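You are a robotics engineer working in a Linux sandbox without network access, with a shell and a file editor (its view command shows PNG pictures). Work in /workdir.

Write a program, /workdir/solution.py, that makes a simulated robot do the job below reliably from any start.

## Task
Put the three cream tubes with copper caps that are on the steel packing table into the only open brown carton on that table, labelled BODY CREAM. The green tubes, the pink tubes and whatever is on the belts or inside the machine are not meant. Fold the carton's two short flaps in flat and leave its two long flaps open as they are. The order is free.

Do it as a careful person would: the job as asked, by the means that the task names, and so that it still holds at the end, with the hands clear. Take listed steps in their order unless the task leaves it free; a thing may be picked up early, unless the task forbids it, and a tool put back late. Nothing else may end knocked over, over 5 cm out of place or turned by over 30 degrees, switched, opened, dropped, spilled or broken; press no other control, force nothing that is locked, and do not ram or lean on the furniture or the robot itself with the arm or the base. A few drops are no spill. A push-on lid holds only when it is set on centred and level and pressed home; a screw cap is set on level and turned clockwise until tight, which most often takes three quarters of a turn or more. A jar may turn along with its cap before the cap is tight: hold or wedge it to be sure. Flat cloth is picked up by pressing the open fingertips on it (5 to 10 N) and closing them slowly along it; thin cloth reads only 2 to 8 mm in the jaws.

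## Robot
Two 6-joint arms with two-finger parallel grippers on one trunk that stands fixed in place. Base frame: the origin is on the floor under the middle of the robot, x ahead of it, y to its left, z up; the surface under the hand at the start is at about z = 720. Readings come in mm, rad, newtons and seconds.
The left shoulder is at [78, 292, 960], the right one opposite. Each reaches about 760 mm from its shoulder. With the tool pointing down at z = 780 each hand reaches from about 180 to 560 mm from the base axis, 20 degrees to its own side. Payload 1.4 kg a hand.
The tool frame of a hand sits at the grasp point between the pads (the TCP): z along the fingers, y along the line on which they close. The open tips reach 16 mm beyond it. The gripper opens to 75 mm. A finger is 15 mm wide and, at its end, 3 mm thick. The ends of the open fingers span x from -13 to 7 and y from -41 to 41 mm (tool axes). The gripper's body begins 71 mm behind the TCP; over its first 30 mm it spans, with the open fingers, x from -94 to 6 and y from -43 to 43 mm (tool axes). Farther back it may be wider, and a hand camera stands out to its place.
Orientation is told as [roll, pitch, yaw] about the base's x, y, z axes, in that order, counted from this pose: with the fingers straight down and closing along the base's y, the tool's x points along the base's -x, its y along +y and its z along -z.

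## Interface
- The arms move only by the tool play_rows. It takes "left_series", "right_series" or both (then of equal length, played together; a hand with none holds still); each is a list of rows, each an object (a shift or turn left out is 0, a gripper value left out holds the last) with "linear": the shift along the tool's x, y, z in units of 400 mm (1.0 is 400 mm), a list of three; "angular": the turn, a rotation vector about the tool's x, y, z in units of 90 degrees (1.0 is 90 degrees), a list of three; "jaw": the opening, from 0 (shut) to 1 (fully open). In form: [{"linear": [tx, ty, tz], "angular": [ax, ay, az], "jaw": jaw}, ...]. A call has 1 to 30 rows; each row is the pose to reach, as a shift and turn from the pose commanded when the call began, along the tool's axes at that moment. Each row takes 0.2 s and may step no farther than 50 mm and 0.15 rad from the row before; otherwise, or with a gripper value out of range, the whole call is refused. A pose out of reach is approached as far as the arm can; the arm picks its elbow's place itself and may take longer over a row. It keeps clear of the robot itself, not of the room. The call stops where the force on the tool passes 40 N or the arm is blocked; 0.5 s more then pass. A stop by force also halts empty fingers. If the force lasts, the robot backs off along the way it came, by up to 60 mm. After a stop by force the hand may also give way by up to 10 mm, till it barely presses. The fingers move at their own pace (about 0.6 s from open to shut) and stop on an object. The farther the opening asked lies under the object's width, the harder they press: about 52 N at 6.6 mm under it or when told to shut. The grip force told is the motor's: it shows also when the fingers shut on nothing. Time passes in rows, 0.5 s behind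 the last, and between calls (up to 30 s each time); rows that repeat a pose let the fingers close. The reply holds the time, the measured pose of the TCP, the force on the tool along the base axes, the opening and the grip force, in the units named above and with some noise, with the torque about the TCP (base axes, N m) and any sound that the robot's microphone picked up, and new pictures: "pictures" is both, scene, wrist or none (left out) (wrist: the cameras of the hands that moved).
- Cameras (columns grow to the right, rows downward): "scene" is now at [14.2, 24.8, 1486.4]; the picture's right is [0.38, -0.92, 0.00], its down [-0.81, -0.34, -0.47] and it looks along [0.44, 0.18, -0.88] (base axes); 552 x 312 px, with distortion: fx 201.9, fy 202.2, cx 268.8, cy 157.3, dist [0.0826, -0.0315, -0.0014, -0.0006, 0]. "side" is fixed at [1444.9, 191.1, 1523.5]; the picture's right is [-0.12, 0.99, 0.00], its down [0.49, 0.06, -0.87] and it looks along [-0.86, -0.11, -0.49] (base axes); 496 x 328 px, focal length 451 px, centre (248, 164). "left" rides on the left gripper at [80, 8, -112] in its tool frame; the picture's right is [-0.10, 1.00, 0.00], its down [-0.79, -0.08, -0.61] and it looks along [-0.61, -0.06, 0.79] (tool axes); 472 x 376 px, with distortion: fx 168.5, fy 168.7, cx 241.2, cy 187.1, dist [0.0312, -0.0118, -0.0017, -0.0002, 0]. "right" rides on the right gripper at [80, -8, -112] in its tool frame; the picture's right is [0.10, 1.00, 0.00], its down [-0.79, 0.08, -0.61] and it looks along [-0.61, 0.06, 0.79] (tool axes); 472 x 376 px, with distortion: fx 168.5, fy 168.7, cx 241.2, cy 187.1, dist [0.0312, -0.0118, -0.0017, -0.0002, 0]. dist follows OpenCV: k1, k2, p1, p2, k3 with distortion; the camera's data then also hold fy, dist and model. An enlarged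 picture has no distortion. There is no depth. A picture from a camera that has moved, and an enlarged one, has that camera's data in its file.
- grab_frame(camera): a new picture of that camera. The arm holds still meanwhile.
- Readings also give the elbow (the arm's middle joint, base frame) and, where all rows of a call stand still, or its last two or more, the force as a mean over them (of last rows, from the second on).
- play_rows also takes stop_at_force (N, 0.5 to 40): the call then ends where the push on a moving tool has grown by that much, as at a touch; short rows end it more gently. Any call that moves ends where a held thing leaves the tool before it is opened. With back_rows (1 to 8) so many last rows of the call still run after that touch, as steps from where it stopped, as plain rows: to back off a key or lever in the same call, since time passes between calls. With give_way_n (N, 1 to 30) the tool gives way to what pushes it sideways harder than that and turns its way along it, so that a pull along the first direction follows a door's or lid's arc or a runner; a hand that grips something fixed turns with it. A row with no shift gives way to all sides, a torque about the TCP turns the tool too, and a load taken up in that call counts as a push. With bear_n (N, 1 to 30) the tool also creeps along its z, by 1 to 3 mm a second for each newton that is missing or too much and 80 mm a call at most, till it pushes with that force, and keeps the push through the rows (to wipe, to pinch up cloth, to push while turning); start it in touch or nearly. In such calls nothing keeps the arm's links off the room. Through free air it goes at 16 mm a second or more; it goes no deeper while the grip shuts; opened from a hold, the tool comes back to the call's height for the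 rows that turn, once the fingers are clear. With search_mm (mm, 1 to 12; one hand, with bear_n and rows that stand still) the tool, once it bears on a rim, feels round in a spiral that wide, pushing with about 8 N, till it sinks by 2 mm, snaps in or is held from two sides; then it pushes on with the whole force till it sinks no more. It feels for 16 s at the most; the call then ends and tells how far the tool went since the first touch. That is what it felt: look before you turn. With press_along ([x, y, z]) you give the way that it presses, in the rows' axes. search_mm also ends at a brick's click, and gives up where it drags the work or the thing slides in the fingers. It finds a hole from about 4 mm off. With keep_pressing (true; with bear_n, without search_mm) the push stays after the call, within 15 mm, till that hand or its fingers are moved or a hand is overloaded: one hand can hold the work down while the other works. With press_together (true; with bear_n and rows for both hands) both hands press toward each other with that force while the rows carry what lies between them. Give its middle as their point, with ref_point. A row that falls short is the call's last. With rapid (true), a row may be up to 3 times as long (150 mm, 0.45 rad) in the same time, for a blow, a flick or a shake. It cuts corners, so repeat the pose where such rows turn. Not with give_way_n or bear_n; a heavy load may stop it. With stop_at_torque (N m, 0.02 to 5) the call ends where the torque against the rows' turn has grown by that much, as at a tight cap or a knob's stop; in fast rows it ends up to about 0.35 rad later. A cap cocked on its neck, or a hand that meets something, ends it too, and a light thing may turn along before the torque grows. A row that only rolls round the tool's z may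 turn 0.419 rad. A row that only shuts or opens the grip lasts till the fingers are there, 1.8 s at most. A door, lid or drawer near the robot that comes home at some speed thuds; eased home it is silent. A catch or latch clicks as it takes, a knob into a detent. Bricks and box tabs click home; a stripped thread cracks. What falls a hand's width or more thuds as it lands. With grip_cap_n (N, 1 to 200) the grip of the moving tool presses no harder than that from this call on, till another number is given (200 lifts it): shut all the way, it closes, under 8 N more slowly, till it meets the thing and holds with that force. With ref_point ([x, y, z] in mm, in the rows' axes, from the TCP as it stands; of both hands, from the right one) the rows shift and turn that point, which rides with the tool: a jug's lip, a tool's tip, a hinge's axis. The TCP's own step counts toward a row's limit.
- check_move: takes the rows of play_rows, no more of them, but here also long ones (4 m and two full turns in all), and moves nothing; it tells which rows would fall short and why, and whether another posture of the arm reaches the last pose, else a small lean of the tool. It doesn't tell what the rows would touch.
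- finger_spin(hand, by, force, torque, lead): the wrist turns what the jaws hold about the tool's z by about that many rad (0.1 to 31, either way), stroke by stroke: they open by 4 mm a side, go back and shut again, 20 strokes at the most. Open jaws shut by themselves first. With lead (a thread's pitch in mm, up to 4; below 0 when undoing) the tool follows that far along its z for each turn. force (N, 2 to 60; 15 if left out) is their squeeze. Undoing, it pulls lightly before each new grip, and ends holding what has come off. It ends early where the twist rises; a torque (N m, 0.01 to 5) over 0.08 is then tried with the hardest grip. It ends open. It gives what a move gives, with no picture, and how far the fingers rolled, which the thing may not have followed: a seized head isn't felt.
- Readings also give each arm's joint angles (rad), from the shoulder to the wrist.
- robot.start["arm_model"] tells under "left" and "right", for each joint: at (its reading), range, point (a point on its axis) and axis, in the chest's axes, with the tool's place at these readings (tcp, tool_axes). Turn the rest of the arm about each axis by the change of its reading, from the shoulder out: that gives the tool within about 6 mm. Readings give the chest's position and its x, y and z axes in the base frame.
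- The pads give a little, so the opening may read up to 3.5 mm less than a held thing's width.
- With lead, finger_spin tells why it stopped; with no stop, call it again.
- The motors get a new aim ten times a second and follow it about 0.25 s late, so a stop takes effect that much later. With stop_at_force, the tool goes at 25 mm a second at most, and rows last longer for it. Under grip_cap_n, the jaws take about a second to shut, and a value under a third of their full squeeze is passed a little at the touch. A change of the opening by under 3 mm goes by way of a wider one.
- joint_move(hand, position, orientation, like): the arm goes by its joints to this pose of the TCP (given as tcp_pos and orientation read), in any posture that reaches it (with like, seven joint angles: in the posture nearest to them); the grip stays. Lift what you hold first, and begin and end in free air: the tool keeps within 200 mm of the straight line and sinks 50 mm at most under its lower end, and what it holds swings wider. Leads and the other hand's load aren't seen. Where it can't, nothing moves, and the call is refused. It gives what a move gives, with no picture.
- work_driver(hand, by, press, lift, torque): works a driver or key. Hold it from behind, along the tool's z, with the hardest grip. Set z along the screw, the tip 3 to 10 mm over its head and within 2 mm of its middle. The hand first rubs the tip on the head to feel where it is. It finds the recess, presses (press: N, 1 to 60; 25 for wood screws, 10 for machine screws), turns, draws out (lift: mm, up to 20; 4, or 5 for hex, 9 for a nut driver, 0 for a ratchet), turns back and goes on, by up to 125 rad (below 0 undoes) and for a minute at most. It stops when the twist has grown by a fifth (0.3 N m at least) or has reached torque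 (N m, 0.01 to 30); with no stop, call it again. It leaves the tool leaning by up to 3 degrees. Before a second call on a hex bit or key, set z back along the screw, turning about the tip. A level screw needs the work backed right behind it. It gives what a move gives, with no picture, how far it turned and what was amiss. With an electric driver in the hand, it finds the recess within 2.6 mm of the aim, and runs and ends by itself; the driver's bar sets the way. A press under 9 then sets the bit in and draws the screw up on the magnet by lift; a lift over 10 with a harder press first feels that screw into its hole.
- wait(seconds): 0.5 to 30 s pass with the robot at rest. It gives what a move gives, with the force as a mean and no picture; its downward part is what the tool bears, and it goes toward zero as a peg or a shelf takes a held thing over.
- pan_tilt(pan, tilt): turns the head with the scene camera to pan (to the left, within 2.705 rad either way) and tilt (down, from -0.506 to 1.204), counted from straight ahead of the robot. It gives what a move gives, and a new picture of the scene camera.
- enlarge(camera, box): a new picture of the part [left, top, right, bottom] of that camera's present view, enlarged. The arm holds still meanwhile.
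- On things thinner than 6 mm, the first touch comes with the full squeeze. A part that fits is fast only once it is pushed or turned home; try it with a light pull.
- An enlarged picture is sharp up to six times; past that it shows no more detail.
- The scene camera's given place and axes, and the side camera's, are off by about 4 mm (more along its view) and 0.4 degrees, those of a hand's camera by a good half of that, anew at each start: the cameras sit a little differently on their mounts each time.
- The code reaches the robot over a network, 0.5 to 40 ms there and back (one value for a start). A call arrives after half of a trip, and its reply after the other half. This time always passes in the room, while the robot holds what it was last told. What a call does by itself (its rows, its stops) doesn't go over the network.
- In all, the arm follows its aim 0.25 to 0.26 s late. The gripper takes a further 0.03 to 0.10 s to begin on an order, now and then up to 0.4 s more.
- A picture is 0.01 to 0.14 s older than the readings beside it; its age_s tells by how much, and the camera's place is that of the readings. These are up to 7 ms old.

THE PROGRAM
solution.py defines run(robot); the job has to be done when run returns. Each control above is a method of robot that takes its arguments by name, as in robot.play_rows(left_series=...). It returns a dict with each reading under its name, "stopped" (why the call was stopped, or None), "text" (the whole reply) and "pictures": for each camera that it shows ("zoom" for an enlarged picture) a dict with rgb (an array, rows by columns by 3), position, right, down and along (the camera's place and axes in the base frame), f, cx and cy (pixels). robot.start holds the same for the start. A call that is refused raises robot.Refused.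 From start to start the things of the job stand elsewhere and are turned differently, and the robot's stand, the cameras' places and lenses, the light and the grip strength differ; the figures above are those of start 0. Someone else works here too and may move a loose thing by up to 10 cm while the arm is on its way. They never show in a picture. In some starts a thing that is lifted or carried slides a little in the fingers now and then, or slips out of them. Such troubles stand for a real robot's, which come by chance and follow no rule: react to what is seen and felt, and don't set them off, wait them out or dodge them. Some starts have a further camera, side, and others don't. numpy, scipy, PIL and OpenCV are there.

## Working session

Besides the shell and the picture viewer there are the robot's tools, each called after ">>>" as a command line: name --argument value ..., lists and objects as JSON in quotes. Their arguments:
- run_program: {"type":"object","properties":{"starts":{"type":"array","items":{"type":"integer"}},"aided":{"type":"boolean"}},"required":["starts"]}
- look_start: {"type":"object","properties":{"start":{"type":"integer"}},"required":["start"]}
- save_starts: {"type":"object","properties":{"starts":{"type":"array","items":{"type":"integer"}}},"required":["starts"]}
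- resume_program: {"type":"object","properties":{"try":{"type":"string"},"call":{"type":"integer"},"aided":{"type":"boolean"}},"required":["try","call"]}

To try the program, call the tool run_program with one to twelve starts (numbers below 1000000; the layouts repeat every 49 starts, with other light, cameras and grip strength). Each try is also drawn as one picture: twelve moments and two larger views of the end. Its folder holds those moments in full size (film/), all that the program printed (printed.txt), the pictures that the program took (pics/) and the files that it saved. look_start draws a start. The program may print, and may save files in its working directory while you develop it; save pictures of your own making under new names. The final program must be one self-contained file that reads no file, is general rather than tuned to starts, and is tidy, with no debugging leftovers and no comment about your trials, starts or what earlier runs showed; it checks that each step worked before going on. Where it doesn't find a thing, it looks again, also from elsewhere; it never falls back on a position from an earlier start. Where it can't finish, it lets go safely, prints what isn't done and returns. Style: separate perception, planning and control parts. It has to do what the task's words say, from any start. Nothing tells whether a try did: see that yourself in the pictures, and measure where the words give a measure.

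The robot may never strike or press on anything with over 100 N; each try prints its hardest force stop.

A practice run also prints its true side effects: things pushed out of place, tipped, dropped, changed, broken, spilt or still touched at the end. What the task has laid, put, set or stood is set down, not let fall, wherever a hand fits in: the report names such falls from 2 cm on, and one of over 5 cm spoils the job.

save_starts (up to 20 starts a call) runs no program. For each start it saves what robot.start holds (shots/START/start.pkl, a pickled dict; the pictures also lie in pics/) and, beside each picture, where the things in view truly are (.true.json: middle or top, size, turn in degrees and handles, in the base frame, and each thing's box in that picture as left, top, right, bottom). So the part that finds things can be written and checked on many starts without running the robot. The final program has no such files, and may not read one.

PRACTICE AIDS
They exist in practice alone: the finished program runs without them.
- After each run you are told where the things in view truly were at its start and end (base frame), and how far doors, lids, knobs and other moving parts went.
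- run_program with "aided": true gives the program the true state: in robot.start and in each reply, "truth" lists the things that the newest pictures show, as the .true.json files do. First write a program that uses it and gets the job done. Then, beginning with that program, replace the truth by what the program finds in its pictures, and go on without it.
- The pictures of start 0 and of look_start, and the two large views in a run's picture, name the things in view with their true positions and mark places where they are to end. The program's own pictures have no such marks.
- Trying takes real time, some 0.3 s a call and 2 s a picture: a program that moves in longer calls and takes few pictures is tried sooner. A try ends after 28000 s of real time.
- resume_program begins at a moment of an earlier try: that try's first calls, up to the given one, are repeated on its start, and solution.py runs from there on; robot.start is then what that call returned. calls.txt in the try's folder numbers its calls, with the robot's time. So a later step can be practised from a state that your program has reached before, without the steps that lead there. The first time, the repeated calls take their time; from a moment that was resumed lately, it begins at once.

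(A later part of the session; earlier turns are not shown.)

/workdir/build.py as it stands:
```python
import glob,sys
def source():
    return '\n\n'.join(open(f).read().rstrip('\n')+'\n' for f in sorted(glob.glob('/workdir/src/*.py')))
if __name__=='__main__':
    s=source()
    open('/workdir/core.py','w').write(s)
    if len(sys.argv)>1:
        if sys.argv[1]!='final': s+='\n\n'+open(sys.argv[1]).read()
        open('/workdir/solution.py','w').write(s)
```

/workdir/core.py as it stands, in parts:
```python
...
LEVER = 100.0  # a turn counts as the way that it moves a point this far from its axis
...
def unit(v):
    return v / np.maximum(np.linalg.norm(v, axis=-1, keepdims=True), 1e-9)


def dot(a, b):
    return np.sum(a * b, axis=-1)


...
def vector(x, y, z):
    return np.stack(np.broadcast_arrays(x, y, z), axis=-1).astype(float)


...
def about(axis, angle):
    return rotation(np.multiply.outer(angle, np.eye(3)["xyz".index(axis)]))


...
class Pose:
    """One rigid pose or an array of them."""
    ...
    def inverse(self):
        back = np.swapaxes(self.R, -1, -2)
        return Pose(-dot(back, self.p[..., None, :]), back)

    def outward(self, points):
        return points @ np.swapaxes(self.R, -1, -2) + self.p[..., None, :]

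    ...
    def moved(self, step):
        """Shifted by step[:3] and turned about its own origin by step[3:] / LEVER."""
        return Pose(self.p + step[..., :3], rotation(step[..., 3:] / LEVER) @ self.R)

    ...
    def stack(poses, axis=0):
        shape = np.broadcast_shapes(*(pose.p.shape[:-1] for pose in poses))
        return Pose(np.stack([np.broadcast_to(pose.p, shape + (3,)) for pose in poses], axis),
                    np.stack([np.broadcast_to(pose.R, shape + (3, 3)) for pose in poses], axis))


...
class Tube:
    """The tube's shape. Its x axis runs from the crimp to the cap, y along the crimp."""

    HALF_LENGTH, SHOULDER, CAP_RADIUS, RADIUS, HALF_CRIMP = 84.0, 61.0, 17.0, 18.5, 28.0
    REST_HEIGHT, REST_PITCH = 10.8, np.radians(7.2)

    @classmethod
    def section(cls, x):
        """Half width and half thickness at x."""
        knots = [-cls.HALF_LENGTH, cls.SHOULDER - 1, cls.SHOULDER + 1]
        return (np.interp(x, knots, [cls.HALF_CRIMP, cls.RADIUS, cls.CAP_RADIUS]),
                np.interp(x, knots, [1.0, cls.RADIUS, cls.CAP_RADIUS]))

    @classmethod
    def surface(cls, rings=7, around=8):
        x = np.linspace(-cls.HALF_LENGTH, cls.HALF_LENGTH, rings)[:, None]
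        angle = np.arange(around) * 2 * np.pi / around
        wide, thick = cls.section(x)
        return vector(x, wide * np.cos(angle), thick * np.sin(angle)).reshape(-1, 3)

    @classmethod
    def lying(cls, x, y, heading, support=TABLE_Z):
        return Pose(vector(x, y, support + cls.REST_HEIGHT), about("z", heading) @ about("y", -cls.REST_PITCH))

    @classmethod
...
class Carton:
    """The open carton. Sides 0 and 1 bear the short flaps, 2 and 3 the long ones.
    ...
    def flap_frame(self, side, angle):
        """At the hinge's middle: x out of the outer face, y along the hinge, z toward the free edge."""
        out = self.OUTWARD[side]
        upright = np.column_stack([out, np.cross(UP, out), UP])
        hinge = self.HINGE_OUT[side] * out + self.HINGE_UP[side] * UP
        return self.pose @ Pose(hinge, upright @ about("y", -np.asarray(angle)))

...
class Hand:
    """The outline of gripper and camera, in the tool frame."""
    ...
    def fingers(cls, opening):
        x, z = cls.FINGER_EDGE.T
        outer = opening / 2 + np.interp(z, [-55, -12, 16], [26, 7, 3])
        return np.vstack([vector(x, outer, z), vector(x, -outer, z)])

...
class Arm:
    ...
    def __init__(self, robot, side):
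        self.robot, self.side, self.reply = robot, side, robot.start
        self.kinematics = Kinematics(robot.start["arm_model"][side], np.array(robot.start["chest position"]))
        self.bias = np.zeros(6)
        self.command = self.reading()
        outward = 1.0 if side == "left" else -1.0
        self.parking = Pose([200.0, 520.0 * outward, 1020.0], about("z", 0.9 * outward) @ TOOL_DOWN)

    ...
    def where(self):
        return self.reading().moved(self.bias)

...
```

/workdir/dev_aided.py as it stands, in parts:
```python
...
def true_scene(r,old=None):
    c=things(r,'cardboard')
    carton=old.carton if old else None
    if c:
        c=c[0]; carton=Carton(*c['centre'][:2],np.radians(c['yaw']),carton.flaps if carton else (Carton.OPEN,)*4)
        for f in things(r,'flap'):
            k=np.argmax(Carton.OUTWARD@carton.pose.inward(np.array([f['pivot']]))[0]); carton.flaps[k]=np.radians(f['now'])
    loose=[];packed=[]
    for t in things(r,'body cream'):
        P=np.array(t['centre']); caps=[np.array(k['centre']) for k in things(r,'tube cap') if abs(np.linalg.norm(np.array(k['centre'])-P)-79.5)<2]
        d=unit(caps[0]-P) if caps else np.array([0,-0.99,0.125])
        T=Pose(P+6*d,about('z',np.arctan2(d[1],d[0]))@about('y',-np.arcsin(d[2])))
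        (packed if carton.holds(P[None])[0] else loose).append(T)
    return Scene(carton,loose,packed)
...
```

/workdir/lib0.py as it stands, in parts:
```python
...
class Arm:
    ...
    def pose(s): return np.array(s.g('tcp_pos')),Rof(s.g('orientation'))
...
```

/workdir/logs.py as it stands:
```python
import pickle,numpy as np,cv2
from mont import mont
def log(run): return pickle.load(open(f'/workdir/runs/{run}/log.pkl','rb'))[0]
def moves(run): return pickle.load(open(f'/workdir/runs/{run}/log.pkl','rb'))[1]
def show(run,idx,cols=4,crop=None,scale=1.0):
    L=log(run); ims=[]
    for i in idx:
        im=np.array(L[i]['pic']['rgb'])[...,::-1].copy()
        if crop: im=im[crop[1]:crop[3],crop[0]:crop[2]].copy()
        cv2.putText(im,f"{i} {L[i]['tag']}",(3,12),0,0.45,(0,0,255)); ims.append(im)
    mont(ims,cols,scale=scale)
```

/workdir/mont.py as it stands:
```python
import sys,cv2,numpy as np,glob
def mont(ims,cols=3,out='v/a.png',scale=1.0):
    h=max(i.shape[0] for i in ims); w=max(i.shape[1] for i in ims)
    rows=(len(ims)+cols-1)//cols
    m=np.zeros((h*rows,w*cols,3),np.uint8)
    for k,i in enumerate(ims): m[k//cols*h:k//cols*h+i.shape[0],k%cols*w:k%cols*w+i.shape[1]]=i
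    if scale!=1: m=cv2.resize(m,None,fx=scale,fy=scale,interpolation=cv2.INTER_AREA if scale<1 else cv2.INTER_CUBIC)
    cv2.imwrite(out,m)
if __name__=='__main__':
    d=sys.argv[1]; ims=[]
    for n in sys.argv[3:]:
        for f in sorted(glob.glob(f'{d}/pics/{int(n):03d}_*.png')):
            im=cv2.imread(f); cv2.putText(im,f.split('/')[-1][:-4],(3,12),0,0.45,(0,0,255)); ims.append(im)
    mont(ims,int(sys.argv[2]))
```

View /workdir/v/a.png

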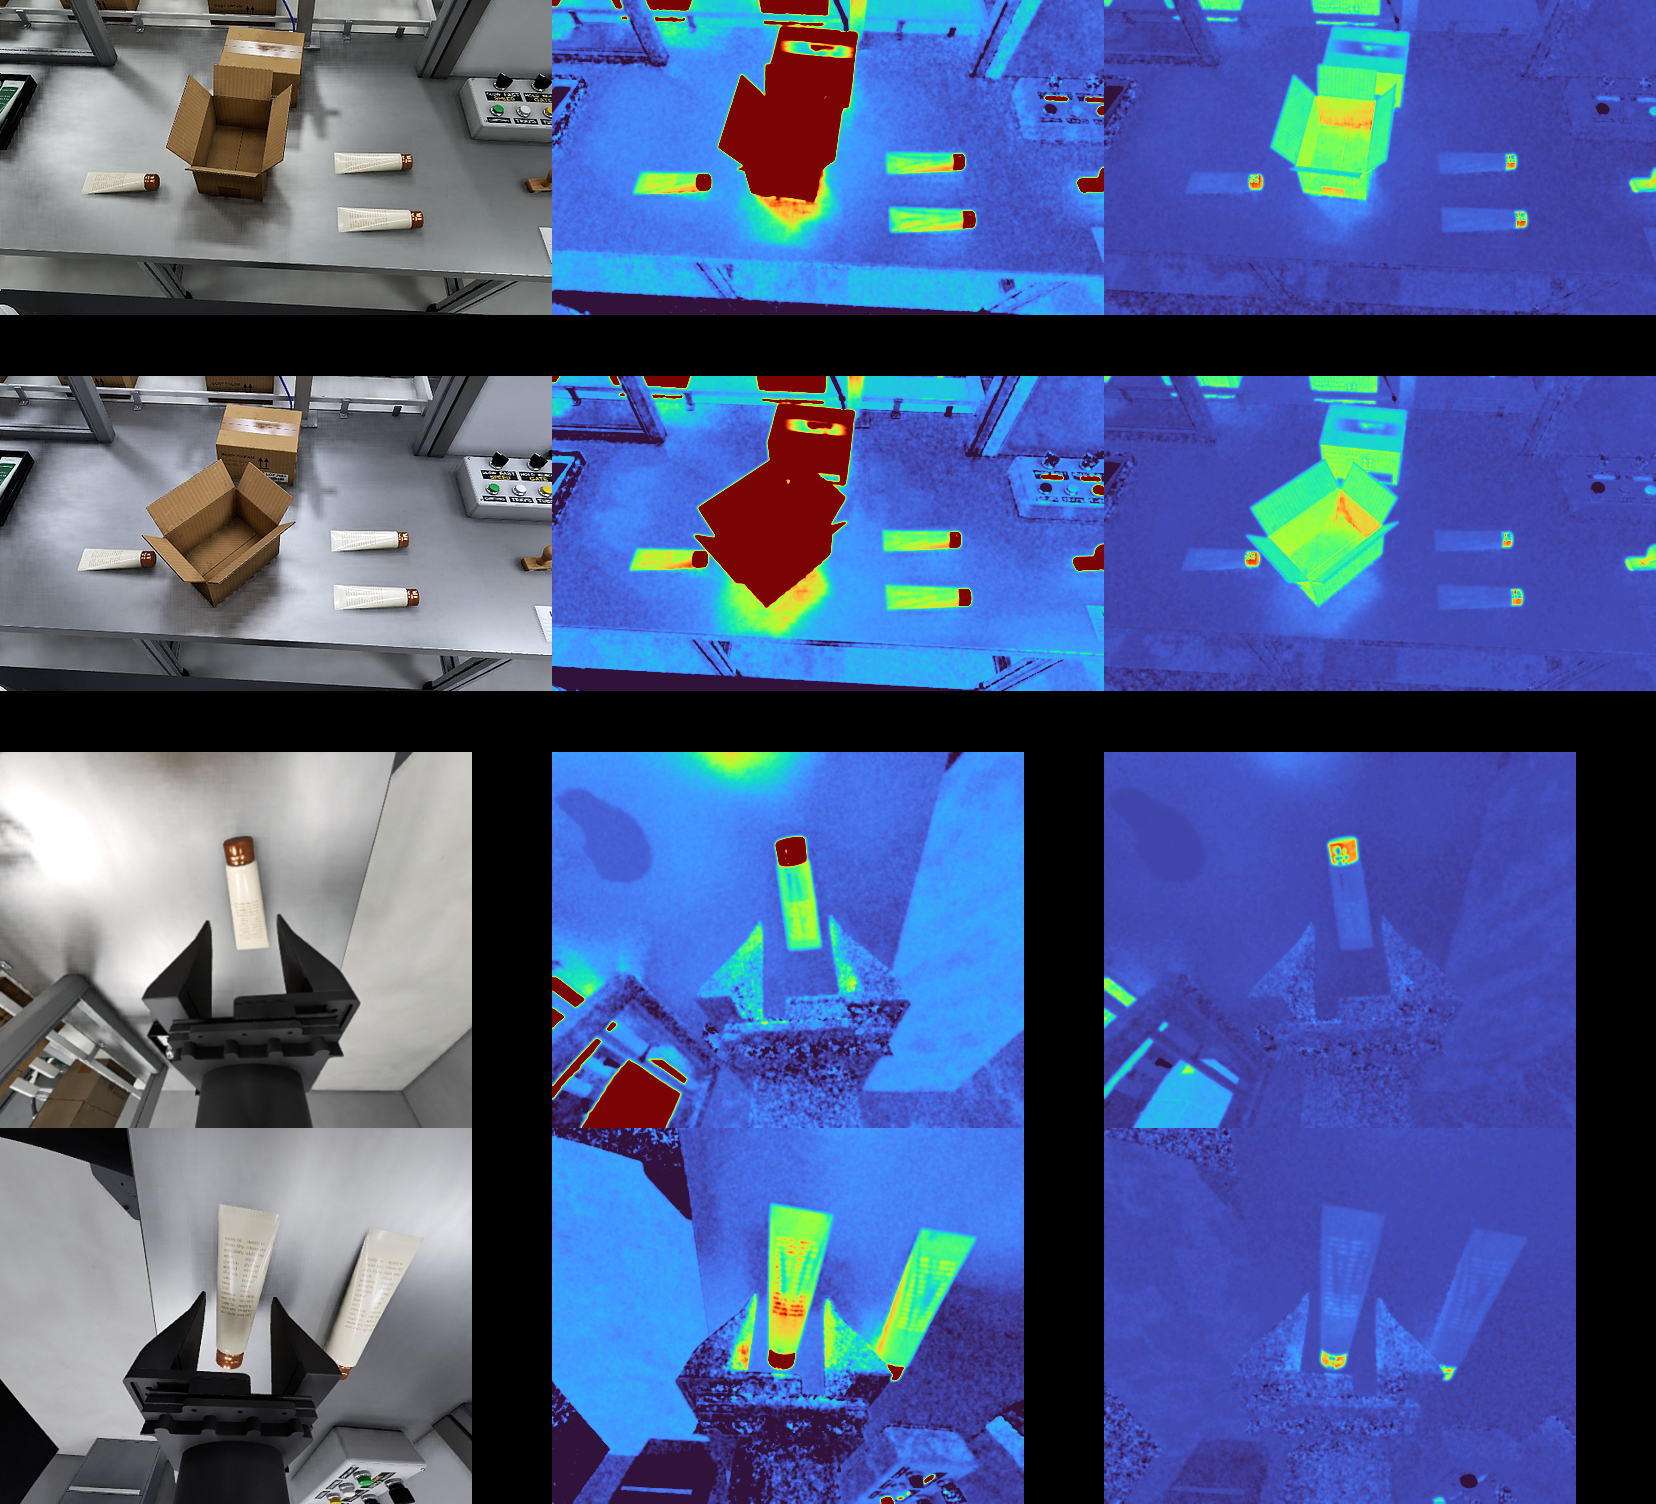

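```bash
cd /workdir; cat > src/20_perception.py <<'E'
# ======================================================================================
# Perception: finding the carton and the tubes, and fitting their outlines to pictures
# ======================================================================================

CREAM, COPPER, BROWN = range(3)


def ramp(value, low, high):
    return np.clip((value - low) / (high - low), 0.0, 1.0)


def sample(image, pixels):
    """Reads an image between its pixels; 0 outside of it."""
    grid = np.clip(pixels, -9, 9999).astype(np.float32).reshape(-1, pixels.shape[-2], 2)
    return cv2.remap(image, grid, None, cv2.INTER_LINEAR).reshape(pixels.shape[:-1] + image.shape[2:])


class View:
    """A picture with its camera. A hand's camera is given with the tool's reading and the bias of it."""

    def __init__(self, picture, tool=None, bias=np.zeros(6)):
        left, _, right = np.linalg.svd(np.column_stack([picture["right"], picture["down"], picture["along"]]))
        camera = Pose(picture["position"], left @ right)
        self.carrier, self.bias = camera if tool is None else tool, bias
        self.mount = self.carrier.inverse() @ camera
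        self.focal = np.array([picture["f"], picture.get("fy", picture["f"])])
        self.centre, self.distortion = np.array([picture["cx"], picture["cy"]]), picture.get("dist", np.zeros(5))
        self._read_colours(np.asarray(picture["rgb"], np.float32))
        self.clear = np.ones(self.stuff.shape[:2], np.float32)

    def _read_colours(self, rgb):
        """Balances the white on the steel, then rates each pixel as cream, copper and cardboard."""
        rgb = cv2.GaussianBlur(rgb, (0, 0), 0.7)
        shares = rgb / (rgb.sum(-1, keepdims=True) + 1e-3)
        grey = (rgb.min(-1) > 50) & (rgb.max(-1) < 240) & (np.abs(shares[..., 0] - shares[..., 2]) < 0.06)
        if grey.mean() > 0.08:
            rgb = rgb / (3 * np.median(shares[grey], axis=0))
        total = rgb.sum(-1) + 30
        warm, red = (rgb[..., 0] - rgb[..., 2]) / total, (rgb[..., 0] - rgb[..., 1]) / total
        self.stuff = np.dstack([ramp(warm, 0.012, 0.032) * ramp(warm, 0.2, 0.14) * ramp(total, 160, 280),
                                ramp(red, 0.16, 0.22), ramp(warm, 0.1, 0.17)]).astype(np.float32)
        self.contrast = np.dstack([np.log(total + 30), 0.3 * np.arcsinh(warm / 0.04) * ramp(total, 60, 200),
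                                   2.5 * red]).astype(np.float32)

    def camera(self, shift=0.0):
        return self.carrier.moved(self.bias + shift) @ self.mount

    def project(self, points, shift=0.0):
        local = self.camera(shift).inward(points)
        ahead = local[..., :2] / np.maximum(local[..., 2:], 1.0)
        (k1, k2, p1, p2, k3), (x, y) = self.distortion, np.moveaxis(np.clip(ahead, -2, 2), -1, 0)
        r2 = np.minimum(x * x + y * y, 3.3)
        skew = np.stack([2 * p1 * x * y + p2 * (r2 + 2 * x * x), 2 * p2 * x * y + p1 * (r2 + 2 * y * y)], axis=-1)
        return self.centre + self.focal * (ahead * (1 + r2 * (k1 + r2 * (k2 + r2 * k3)))[..., None] + skew)

    def hide(self, points, margin=4):
        """Marks the convex body that these points span as blocking the view."""
        hull = cv2.convexHull(np.clip(self.project(points), -3000, 3000).round().astype(np.int32))
        cv2.fillConvexPoly(self.clear, hull, 0.0)
        cv2.polylines(self.clear, [hull], True, 0.0, 2 * margin)

    def hide_hand(self, opening):
        for part in Hand.parts(opening):
            self.hide(self.carrier.moved(self.bias).outward(part), 3)

    def box_around(self, points, margin=1.15):
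        pixels = self.project(points)
        middle, half = (pixels.max(0) + pixels.min(0)) / 2, margin * np.ptp(pixels, axis=0) / 2
        box = np.clip([middle - half, middle + half], 0, np.array(self.clear.shape[::-1]) - 1)
        return [int(round(value)) for value in box.ravel()]


@dataclass
class Outline:
    """Points on the visible edges of a model. locate gives their pixels for rows of parameters."""

    locate: object
    inward: np.ndarray
    stuff: np.ndarray

    def evidence(self, view, pixels, reach):
        """How well each place across each edge looks like that edge, and whether it is in view."""
        across = np.arange(-reach - 3, reach + 4)[:, None] * self.inward[:, None]
        along = np.arange(-2, 3)[:, None, None, None] * (self.inward[:, None, ::-1] * [1, -1])
        places = pixels[:, None] + across + along
        contrast, clear = sample(view.contrast, places).mean(0), sample(view.clear, places).min(0)
        stuff = sample(view.stuff, places).mean(0)[np.arange(len(pixels)), :, self.stuff]
        step = np.linalg.norm(contrast[:, 2:] - contrast[:, :-2], axis=-1)
        ridge = step[:, 2:-2] / np.maximum(np.maximum(step[:, :-4], step[:, 4:]), step[:, 2:-2] + 1e-6)
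        edge = ramp(step[:, 2:-2], 0.03, 0.16) * ridge ** 2 * (0.75 + 0.25 * ramp(step[:, 2:-2], 0.1, 0.6))
        own_ground = np.where(self.stuff == BROWN, 0.25, 0.65)[:, None]
        seen = np.minimum(clear[:, 1:-5], clear[:, 5:-1]) > 0.99
        return edge * (0.2 + 0.8 * stuff[:, 6:]) * (1 - own_ground * stuff[:, :-6]), seen


@dataclass
class Fit:
    """Fitted parameters, their standard errors, and the share of the visible outline that the picture bears out."""

    x: np.ndarray
    error: np.ndarray
    support: float
    count: int


def fit_outline(view, trace, spread, reach):
    """Finds the parameters, expected within spread of 0, whose outline lies on the picture's edges.

    Many random starts slide down ever sharper blurs of the edge evidence; the best one is polished."""
    spread = np.asarray(spread, float)
    eye, x, random = np.eye(len(spread)), np.zeros(len(spread)), np.random.default_rng(0)
    for reach, starts in ((reach, 160), (max(reach // 3, 5), 40), (4, 1), (3, 1)):
        outline = trace(x * spread)
        if len(outline.stuff) < 8:
            return Fit(x * spread, spread, 0.0, 0)
        pixels = outline.locate((x + 0.01 * np.vstack([0 * x, eye])) * spread)
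        slope = dot(pixels[1:] - pixels[0], outline.inward).T / 0.01
        evidence, seen = outline.evidence(view, pixels[0], reach)
        offsets, index = np.arange(-reach, reach + 1), np.arange(len(slope))
        scatter = random.normal(size=(starts, len(x))) * np.linspace(0, 1.4, starts)[:, None]
        wide = np.sqrt(np.mean((scatter @ slope.T) ** 2, axis=1, keepdims=True))
        tries = x + scatter * np.minimum(1, 0.6 * reach / (wide + 1e-6))

        def lookup(table):
            at = np.clip((tries - x) @ slope.T + reach, 0, 2 * reach - 1e-6)
            low = at.astype(int)
            return table[index, low] + (at - low) * (table[index, low + 1] - table[index, low])

        for blur in np.repeat(np.geomspace(max(reach / 6, 1.2), 1.0, 5), 3):
            kernel = np.exp(-0.5 * ((offsets[:, None] - offsets) / blur) ** 2)
            mass = (evidence * seen) @ kernel + 1e-9
            target = lookup((evidence * seen * offsets) @ kernel / mass) + slope @ x
            weight = lookup(mass ** 2 / (mass ** 2 + 0.5)) / (1.5 + blur) ** 2
            normal = np.swapaxes(slope * weight[..., None], 1, 2) @ slope + eye
            tries = np.linalg.solve(normal, ((weight * target) @ slope)[..., None])[..., 0]
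        match = lookup(np.where(seen, np.minimum(mass / 1.3, 1), 0.3))
        best = np.argmax(match.sum(1) - 0.5 * np.sum(tries ** 2, axis=1))
        visible = lookup(seen.astype(float))[best] > 0.5
        x = tries[best]
    error = np.sqrt(np.diag(np.linalg.inv(normal[best]))) * spread
    return Fit(x * spread, error, match[best, visible].sum() / max(visible.sum(), 1), visible.sum())


# ---- the carton

class CartonModel:
    """The carton as eight plates: four flaps, and four walls that hang from the same hinges."""

    HALF_WIDTH = np.r_[Carton.HALF_FLAP, Carton.HINGE_OUT[::-1]]
    LENGTH = np.r_[[Carton.FLAP] * 4, Carton.HINGE_UP]

    @staticmethod
    def plates(x, y, heading, flaps):
        """The frames of the plates, along a new last axis."""
        carton = Carton(x, y, heading)
        return Pose.stack([carton.flap_frame(side, flaps[..., side]) for side in range(4)]
                          + [carton.flap_frame(side, np.pi) for side in range(4)], axis=np.ndim(x))

    @classmethod
    def border(cls):
        """Points round the plates: their plate, their place in its frame, and the way into it."""
        rows = []
        for plate, (half, length) in enumerate(zip(cls.HALF_WIDTH, cls.LENGTH)):
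            ends = ((length, -1, 11), (0, 1, 9)) if plate < 4 else ((length, -1, 5),)
            rows += [(plate, 0, y, z, 0, 0, way) for z, way, n in ends for y in np.linspace(6 - half, half - 6, n)]
            rows += [(plate, 0, way * half, z, 0, -way, 0) for way in (-1, 1)
                     for z in np.linspace(8, length - 6, 6 if plate < 4 else 3)]
        rows = np.array(rows)
        return rows[:, 0].astype(int), rows[:, 1:4], rows[:, 4:]

    @classmethod
    def hidden(cls, plates, eye, points):
        """Whether a plate stands between the eye and each point."""
        start, end = plates.inward(eye[None]), plates.inward(points)
        share = start[..., 0] / (start[..., 0] - end[..., 0] + 1e-9)
        hit = start + share[..., None] * (end - start)
        return np.any((share > 0) & ((1 - share) * np.linalg.norm(points - eye, axis=-1) > 9)
                      & (np.abs(hit[..., 1]) < cls.HALF_WIDTH[:, None] + 2)
                      & (np.abs(2 * hit[..., 2] - cls.LENGTH[:, None]) < cls.LENGTH[:, None] + 4), axis=0)

    @classmethod
    def outline(cls, view, carton, x, only=range(8)):
        """x changes the hand's bias (6), the carton's place and heading (3) and its flaps (4)."""
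        def plates(x):
            return cls.plates(carton.x + x[..., 6], carton.y + x[..., 7], carton.heading + x[..., 8],
                              carton.flaps + x[..., 9:])

        plate, local, inward = cls.border()
        frames, camera = plates(x), view.camera(x[:6])
        local[:, 0] = Carton.BOARD / 2 * np.sign(frames.inward(camera.p[None])[plate, 0, 0])
        points = frames[plate].outward(np.stack([local, local + inward, local + np.cross([1, 0, 0], inward)], axis=1))
        pixels = view.project(points, x[:6])
        normal = unit(pixels[:, 2] - pixels[:, 0])[:, ::-1] * [1, -1]
        normal *= np.sign(dot(normal, pixels[:, 1] - pixels[:, 0]))[:, None]
        keep = (~cls.hidden(frames, camera.p, points[:, 0]) & np.isin(plate, only)
                & (camera.inward(points[:, 0])[:, 2] > 25)
                & np.all(np.abs(pixels[:, 0] - view.centre) < np.array(view.clear.shape[::-1]) * 0.7, axis=1))

        def locate(x):
            return view.project(plates(x)[:, plate[keep]].outward(local[keep, None])[..., 0, :], x[:, :6])

        return Outline(locate, normal[keep], np.full(keep.sum(), BROWN))


def fit_carton(view, carton, bias_spread, pose_spread, flap_spread, reach):
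    """The carton as the picture shows it, and the fit; the first six parameters correct the hand's bias."""
    spread = np.r_[bias_spread, pose_spread, pose_spread, pose_spread / LEVER, np.broadcast_to(flap_spread, 4)]
    fit = fit_outline(view, lambda x: CartonModel.outline(view, carton, x), spread, reach)
    return Carton(*(np.array([carton.x, carton.y, carton.heading]) + fit.x[6:9]), carton.flaps + fit.x[9:]), fit
E
python3 - <<'E'
s=open('/workdir/src/10_geometry.py').read()
s=s.replace('''    @classmethod
    def outline(cls, opening):''','''    @classmethod
    def parts(cls, opening):
        """Convex parts that together cover the hand in its own camera's picture."""
        x, z = cls.FINGER_EDGE.T
        outer, inner = cls.fingers(opening)[:len(x)], vector(x, opening / 2, z)
        pieces = [np.vstack([outer[chosen], inner[chosen]]) for chosen in (z > -13, z < -11)]
        body = [(x, y, z) for x in (-94, 8) for y in (-45, 45) for z in (-58, -90)] + [(-15, 0, -145)]
        return pieces + [piece * [1, -1, 1] for piece in pieces] + [np.array(body, float)]

    @classmethod
    def outline(cls, opening):''')
open('/workdir/src/10_geometry.py','w').write(s)
E
python3 build.py
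cat > pt.py <<'E'
from logs import *
from core import *
import core,time
def things(tr,name): return [t for t in tr if name in t['name']]
def truths(run):
    """per log entry: (carton, seen flaps, tubes)"""
    out=[]; carton=None
    for e in log(run):
        tr=e['truth']; c=things(tr,'cardboard'); seen=np.zeros(4,bool)
        if c: c=c[0]; carton=Carton(*c['centre'][:2],np.radians(c['yaw']),carton.flaps if carton else (Carton.OPEN,)*4)
        elif carton: carton=Carton(carton.x,carton.y,carton.heading,carton.flaps)
        if carton:
          for f in things(tr,'carton flap'):
            k=np.argmax(Carton.OUTWARD@carton.pose.inward(np.array([f['pivot']]))[0]); carton.flaps[k]=np.radians(f['now']); seen[k]=True
        tubes=[]
        for t in things(tr,'body cream'):
            P=np.array(t['centre']); caps=[np.array(k['centre']) for k in things(tr,'tube cap') if abs(np.linalg.norm(np.array(k['centre'])-P)-79.5)<2]
            if not caps: continue
            d=unit(caps[0]-P)
            tubes.append(Pose(P+6*d,about('z',np.arctan2(d[1],d[0]))@about('y',-np.arcsin(d[2]))))
        out.append((e,carton,seen,tubes))
    return out
def mkview(e,bias=np.zeros(6)):
    v=View(e['pic'],Pose(*e['tool']) if e['tool'] else None,bias)
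    if e['tool']: v.hide_hand(e['opening'])
    return v
def draw(e,view,outline,x,scale=2,text=''):
    im=np.array(e['pic']['rgb'])[...,::-1].copy(); im[view.clear<0.5]=im[view.clear<0.5]//2+np.array([50,0,0],np.uint8)
    im=cv2.resize(im,None,fx=scale,fy=scale,interpolation=cv2.INTER_CUBIC)
    if outline is not None and len(outline.stuff):
        px=outline.locate(x[None])[0]; ev,seen=outline.evidence(view,px,1)
        for p,n,g,s in zip(px,outline.inward,ev.max(1),seen[:,1]):
            q=(p+0.5)*scale-0.5; t=n[::-1]*[1,-1]*2*scale
            cv2.line(im,tuple((q-t).round().astype(int)),tuple((q+t).round().astype(int)),(255,0,0) if not s else (0,int(255*min(1,g*1.5)),int(255*(1-min(1,g*1.5)))),1)
    cv2.putText(im,text,(3,14),0,0.5,(0,0,255)); return im
HAND=np.r_[6,6,6,5,5,5.]
E
cat > p1.py <<'E'
from pt import *
ims=[]
for run in('012_start0','012_start21'):
  for i,(e,c,seen,tubes) in enumerate(truths(run)):
    if e['tag'] not in('carton','hover','entry','flap','after'): continue
    v=mkview(e); t=time.time()
    if e.get('hold'): v.hide((Pose(*e['tool'])@Pose(*e['hold'])).outward(Tube.surface()),6)
    if e['tool']: k,f=fit_carton(v,c,HAND,0.5,np.radians(3),36)
    else: k,f=fit_carton(v,c,np.zeros(6),8,np.radians(4),20)
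    print(run,i,e['tag'],e['side'],f.x[:8].round(1),np.degrees(f.x[8:]).round(1),seen*1,np.degrees(c.flaps[:2]).round(),round(f.support,2),f.count,round(time.time()-t,2))
    if run=='012_start0' and i in(2,15,27,58,66,70): ims.append(draw(e,v,CartonModel.outline(v,c,f.x),f.x,text=str(i)))
mont(ims,2,scale=0.9)
E
python3 p1.py
```

```text
012_start0 2 carton None [ 0.   0.   0.   0.   0.   0.   3.9 -4. ] [ 0.6 -1.6 -2.3 -2.9 -2.6] [1 1 0 0] [-35. -35.] 0.82 158 0.17
012_start0 3 flap left [ 1.3  4.1 -1.4 -0.2 -0.2 -4.4 -0.  -0. ] [ 0.  -2.3 -0.2 -0.8 -0.9] [1 1 1 1] [-35. -35.] 0.8 102 0.16
012_start0 4 flap left [ 1.4  4.3 -2.4 -1.3 -0.8 -4.2 -0.  -0. ] [ 0.  -1.8 -0.2 -0.3 -0.6] [1 1 1 1] [-35. -35.] 0.73 88 0.16
012_start0 5 flap left [ 3.3  4.7 -1.6  0.4 -0.8 -4.8 -0.  -0. ] [ 0.1 -0.3  0.   0.2  0.1] [1 1 1 1] [-63. -35.] 0.73 61 0.14
012_start0 6 flap left [ 4.   4.5 -1.1  1.2 -1.3 -4.5 -0.  -0. ] [ 0.1  0.4 -0.   0.2 -0. ] [1 1 1 1] [-76. -35.] 0.7 59 0.14
012_start0 7 flap left [ 4.2  4.3 -0.7  1.  -0.7 -4.6 -0.  -0. ] [ 0.1  0.5  0.   0.3 -0. ] [1 1 1 1] [-81. -35.] 0.72 61 0.14
012_start0 8 flap left [ 2.9  3.2 -1.7 -2.   1.4 -6.1 -0.  -0. ] [0.1 0.2 0.  0.1 0.1] [1 1 1 1] [-81. -35.] 0.76 65 0.14
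012_start0 10 carton None [ 0.   0.   0.   0.   0.   0.   3.4 -4.1] [ 0.6 -2.7 -2.3 -2.7 -2.8] [1 1 0 0] [-81. -35.] 0.82 151 0.16
012_start0 15 hover right [-1.3 -1.5 -4.2  2.5  2.  -2.6  0.   0. ] [ 0.  -0.1 -0.  -0.2 -0.2] [1 1 1 1] [-81. -35.] 0.84 95 0.16
012_start0 16 entry right [-1.8 -1.3 -1.8  2.4  3.5 -2.6  0.   0. ] [ 0.  -2.4  0.   0.5 -0.1] [1 1 1 1] [-81. -35.] 0.83 66 0.18
012_start0 19 after right [-0.8 -2.  -4.1  2.6  2.5 -2.8  0.   0. ] [ 0.  -0.1  0.3 -0.1 -0.6] [1 1 1 1] [-81. -35.] 0.86 103 0.17
012_start0 21 carton None [ 0.   0.   0.   0.   0.   0.   3.6 -4.1] [ 0.6 -3.  -2.1 -2.8 -2.9] [1 1 0 0] [-81. -35.] 0.83 151 0.16
012_start0 26 hover right [-1.7  1.2 -2.   2.4  2.1 -3.9  0.  -0. ] [ 0.  -0.7 -0.1 -0.2 -0.7] [1 1 1 1] [-81. -35.] 0.86 92 0.17
012_start0 27 entry right [-0.3 -1.2 -2.8  2.6  2.2 -4.   0.   0. ] [ 0.  -0.4 -0.  -0.4 -0.4] [1 1 1 1] [-81. -35.] 0.8 56 0.17
012_start0 30 after right [-3.2  1.1 -3.3  2.1  2.8 -2.8  0.  -0. ] [ 0.  -0.5  0.5 -0.6 -0.2] [1 1 1 1] [-81. -35.] 0.84 115 0.17
012_start0 32 carton None [ 0.   0.   0.   0.   0.   0.   4.4 -3.6] [-0.1 -3.2 -2.1 -2.8 -2.8] [1 1 0 0] [-81. -35.] 0.84 151 0.16
012_start0 38 carton None [ 0.   0.   0.   0.   0.   0.   4.4 -3.6] [-0.1 -3.2 -2.  -2.8 -2.8] [1 1 0 0] [-81. -35.] 0.84 151 0.16
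012_start0 43 carton None [ 0.   0.   0.   0.   0.   0.   4.4 -3.6] [-0.1 -3.2 -2.1 -2.8 -2.8] [1 1 0 0] [-81. -35.] 0.84 151 0.16
012_start0 48 hover left [-1.3  0.3 -1.3  1.8  1.3 -3.3  0.  -0. ] [ 0.  -0.9 -0.  -0.7 -0.2] [1 1 1 1] [-81. -35.] 0.87 72 0.18
012_start0 49 entry left [-1.6 -1.5  0.6  2.3  0.6 -3.6  0.   0. ] [ 0.  -1.3  0.  -0.  -0. ] [1 1 1 1] [-81. -35.] 0.87 63 0.17
012_start0 52 after left [-2.4  0.9 -1.3  0.6  0.7 -3.6  0.  -0. ] [ 0.  -0.9  0.  -0.9 -0.4] [1 1 1 1] [-81. -35.] 0.83 82 0.17
012_start0 54 carton None [ 0.   0.   0.   0.   0.   0.   4.4 -3.6] [-0.1 -3.  -2.2 -2.8 -2.8] [1 1 0 0] [-81. -35.] 0.84 151 0.16
012_start0 55 flap right [-0.9 -8.1 -5.2  1.9  3.8 -2.   0.   0.1] [-0.1 -1.6  0.  -0.1  0.7] [1 1 1 1] [-81. -35.] 0.84 79 0.14
012_start0 56 flap right [-0.5 -1.  -7.2  0.2  2.6 -3.4  0.   0. ] [ 0.  -0.8 -0.   0.  -1.6] [1 1 1 1] [-81. -35.] 0.86 69 0.14
012_start0 57 flap right [-3.1 -4.  -6.3  0.2  3.1 -2.2  0.   0. ] [-0.  -1.5  0.  -0.2 -0. ] [1 1 1 1] [-69. -35.] 0.79 81 0.15
012_start0 58 flap right [-3.6 -3.  -2.8 -0.2  2.8 -2.3  0.   0. ] [ 0.   0.6 -0.4  0.1 -0.1] [1 1 1 1] [ 89. -35.] 0.78 86 0.15
012_start0 59 flap right [-3.4 -3.  -3.  -0.1  2.9 -2.4  0.   0. ] [ 0.   0.5 -0.4  0.2 -0.1] [1 1 1 1] [ 98. -35.] 0.74 82 0.15
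012_start0 60 flap right [-3.7 -1.8 -3.4 -0.6  3.2 -2.5  0.   0. ] [ 0.   0.5 -0.6  0.2 -0.1] [1 1 1 1] [ 98. -35.] 0.77 94 0.16
012_start0 62 carton None [ 0.   0.   0.   0.   0.   0.   4.1 -3.8] [-0.1  0.1 -2.4 -2.5 -3. ] [1 1 0 0] [ 98. -35.] 0.81 158 0.17
012_start0 63 flap left [-1.   0.3 -2.2  3.7 -0.1 -2.4  0.  -0. ] [ 0.   0.  -0.2  0.2 -0. ] [1 1 1 1] [98. -8.] 0.53 57 0.12
012_start0 64 flap left [-4.7  0.6 -2.3  5.  -0.6  2.3  0.  -0. ] [-0.   0.   0.5  0.4  0.5] [1 1 1 1] [98. -8.] 0.66 51 0.11
012_start0 65 flap left [-1.7 -0.1 -2.8  5.   2.9  0.3  0.   0. ] [-0.  -0.   1.2  0.6  1.5] [1 1 1 1] [98. -8.] 0.63 76 0.13
012_start0 66 flap left [-1.   1.9 -2.   3.4  1.1 -2.5  0.  -0. ] [ 0.   0.3 -0.1 -0.5 -0.4] [1 1 1 1] [98. -8.] 0.73 88 0.15
012_start0 67 flap left [-1.   1.7 -0.8  3.   0.4 -2.5  0.  -0. ] [ 0.   0.1 -0.  -0.3 -0.2] [1 1 1 1] [98. -8.] 0.73 86 0.15
012_start0 68 flap left [-1.3  1.  -2.   3.7  1.2 -2.8  0.  -0. ] [ 0.   0.4 -0.3 -0.8 -0.6] [1 1 1 1] [98. -8.] 0.77 94 0.14
012_start0 70 carton None [ 0.   0.   0.   0.   0.   0.   3.  -4.3] [-0.1 -0.2  0.5 -2.  -3.2] [1 1 0 0] [98. 91.] 0.83 155 0.13
012_start21 2 carton None [0.  0.  0.  0.  0.  0.  1.2 2.2] [ 0.  -2.5 -3.4 -2.3 -3.4] [1 1 0 0] [-35. -35.] 0.83 160 0.16
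012_start21 7 hover right [ 6.3 -9.1 -4.9 -5.6 -1.   2.9 -0.   0.1] [-0.   0.  -3.3 -1.9 -0.6] [1 1 1 1] [-35. -35.] 0.81 71 0.18
012_start21 8 entry right [  6.  -10.   -4.1  -3.6  -1.8   3.8  -0.    0.1] [-0.  -0.  -1.3 -0.7  0.1] [1 1 1 1] [-35. -35.] 0.74 66 0.19
012_start21 11 after right [  6.6 -11.2  -5.5  -3.2  -0.3   2.8  -0.    0.1] [-0.   0.  -2.6 -1.7 -0.2] [1 1 1 1] [-35. -35.] 0.76 95 0.18
012_start21 13 carton None [0.  0.  0.  0.  0.  0.  1.6 2.5] [ 0.1 -2.6 -3.2 -2.1 -3.5] [1 1 0 0] [-35. -35.] 0.83 160 0.17
012_start21 18 hover right [ 2.9 -3.6 -6.4 -3.4  0.1  2.7 -0.   0. ] [-0.  -2.8  0.  -0.6 -0.7] [1 1 1 1] [-35. -35.] 0.81 66 0.18
012_start21 19 entry right [ 3.8 -6.7 -5.3 -3.9 -0.1  2.9 -0.   0. ] [-0.  -1.  -0.  -0.9  0.1] [1 1 1 1] [-35. -35.] 0.74 75 0.18
012_start21 22 after right [ 1.6 -0.2 -6.2 -4.9 -0.5  3.1 -0.   0. ] [-0.  -2.3  0.  -0.6 -0.6] [1 1 1 1] [-35. -35.] 0.77 101 0.18
012_start21 24 carton None [0.  0.  0.  0.  0.  0.  1.1 1.9] [ 0.1 -2.7 -3.2 -2.3 -3.6] [1 1 0 0] [-35. -35.] 0.85 160 0.16
012_start21 29 hover left [ 1.4 -4.3 -2.2 -9.1 -4.2  1.8 -0.   0. ] [-0.  -0.5 -0.   0.2 -0.5] [1 1 1 1] [-35. -35.] 0.75 70 0.17
012_start21 30 entry left [ -0.8 -10.2  -1.3  -5.3  -5.9   3.8   0.    0.1] [-0.  -0.5 -0.  -0.2  0.2] [1 1 1 1] [-35. -35.] 0.68 55 0.17
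012_start21 33 after left [ 0.5 -4.3 -2.9 -9.9 -4.6  1.9 -0.   0. ] [-0.  -0.6  0.  -0.1 -0.9] [1 1 1 1] [-35. -35.] 0.73 80 0.17
012_start21 35 carton None [0.  0.  0.  0.  0.  0.  0.9 1.9] [ 0.1 -2.5 -3.3 -2.3 -3.6] [1 1 0 0] [-35. -35.] 0.86 160 0.17
012_start21 36 flap left [  1.2   1.5   9.1  -1.7 -10.    1.1  -0.   -0. ] [ 0.  -1.3  0.2 -0.4 -0.1] [1 1 1 1] [-35. -35.] 0.77 138 0.18
012_start21 37 flap left [ 1.8  0.5 10.8 -2.5 -9.5  0.9 -0.  -0. ] [ 0.  -1.   0.4 -0.5 -0.2] [1 1 1 1] [-35. -35.] 0.75 130 0.18
012_start21 38 flap left [ 0.6 -2.   9.8 -3.  -9.7  1.1 -0.   0. ] [-0.  -0.2  0.1 -0.5 -0.4] [1 1 1 1] [ -5. -35.] 0.75 114 0.18
012_start21 39 flap left [ 0.9 -4.5  7.7 -4.3 -9.3  0.6 -0.   0. ] [-0.  -0.1 -0.3 -0.3 -0.2] [1 1 1 1] [ 73. -35.] 0.71 88 0.16
012_start21 40 flap left [ 0.8 -4.8  7.2 -4.6 -9.1  0.7 -0.   0. ] [-0.  -0.  -0.6 -0.6 -0. ] [1 1 1 1] [ 81. -35.] 0.71 85 0.16
012_start21 41 flap left [ 1.2 -5.1  6.6 -3.9 -9.1  0.4 -0.   0. ] [-0.  -0.1  0.1 -1.   0.1] [1 1 1 1] [ 81. -35.] 0.74 93 0.17
012_start21 43 carton None [0.  0.  0.  0.  0.  0.  1.1 2.5] [-0.1 -0.7 -3.6 -2.7 -3.1] [1 1 0 0] [ 81. -35.] 0.83 165 0.17
012_start21 44 flap right [-1.2 -5.6 -4.6 -0.8 -0.7  3.   0.   0. ] [ 0.   0.  -3.5 -0.  -0. ] [1 1 1 1] [ 81. -35.] 0.88 58 0.12
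012_start21 45 flap right [-0.4 -5.5 -6.6 -0.3 -0.8  3.2  0.   0. ] [ 0.   0.  -3.6 -1.5  0.2] [1 1 1 1] [ 81. -35.] 0.87 56 0.12
012_start21 46 flap right [ 1.4 -5.4 -5.  -2.3  0.4  3.3 -0.   0. ] [-0.  -0.  -3.4 -3.2 -0.3] [1 1 1 1] [ 81. -12.] 0.71 82 0.14
012_start21 47 flap right [ 2.8 -4.1 -3.1 -4.7  1.3  3.6 -0.   0. ] [-0.   1.3  0.9 -0.8  0.2] [1 1 1 1] [81. 82.] 0.86 84 0.14
012_start21 48 flap right [ 3.3 -4.1 -1.8 -3.7  1.1  3.5 -0.   0. ] [-0.   1.   0.2 -1.   0.2] [1 1 1 1] [81. 99.] 0.79 82 0.14
012_start21 49 flap right [ 2.1 -2.8 -3.6 -4.7  0.8  3.9 -0.   0. ] [-0.   0.   1.1 -1.1  0. ] [1 1 1 1] [81. 99.] 0.84 95 0.15
012_start21 51 carton None [0.  0.  0.  0.  0.  0.  0.9 2.3] [-0.1 -1.   1.  -2.4 -3.3] [1 1 0 0] [81. 99.] 0.82 152 0.16
```

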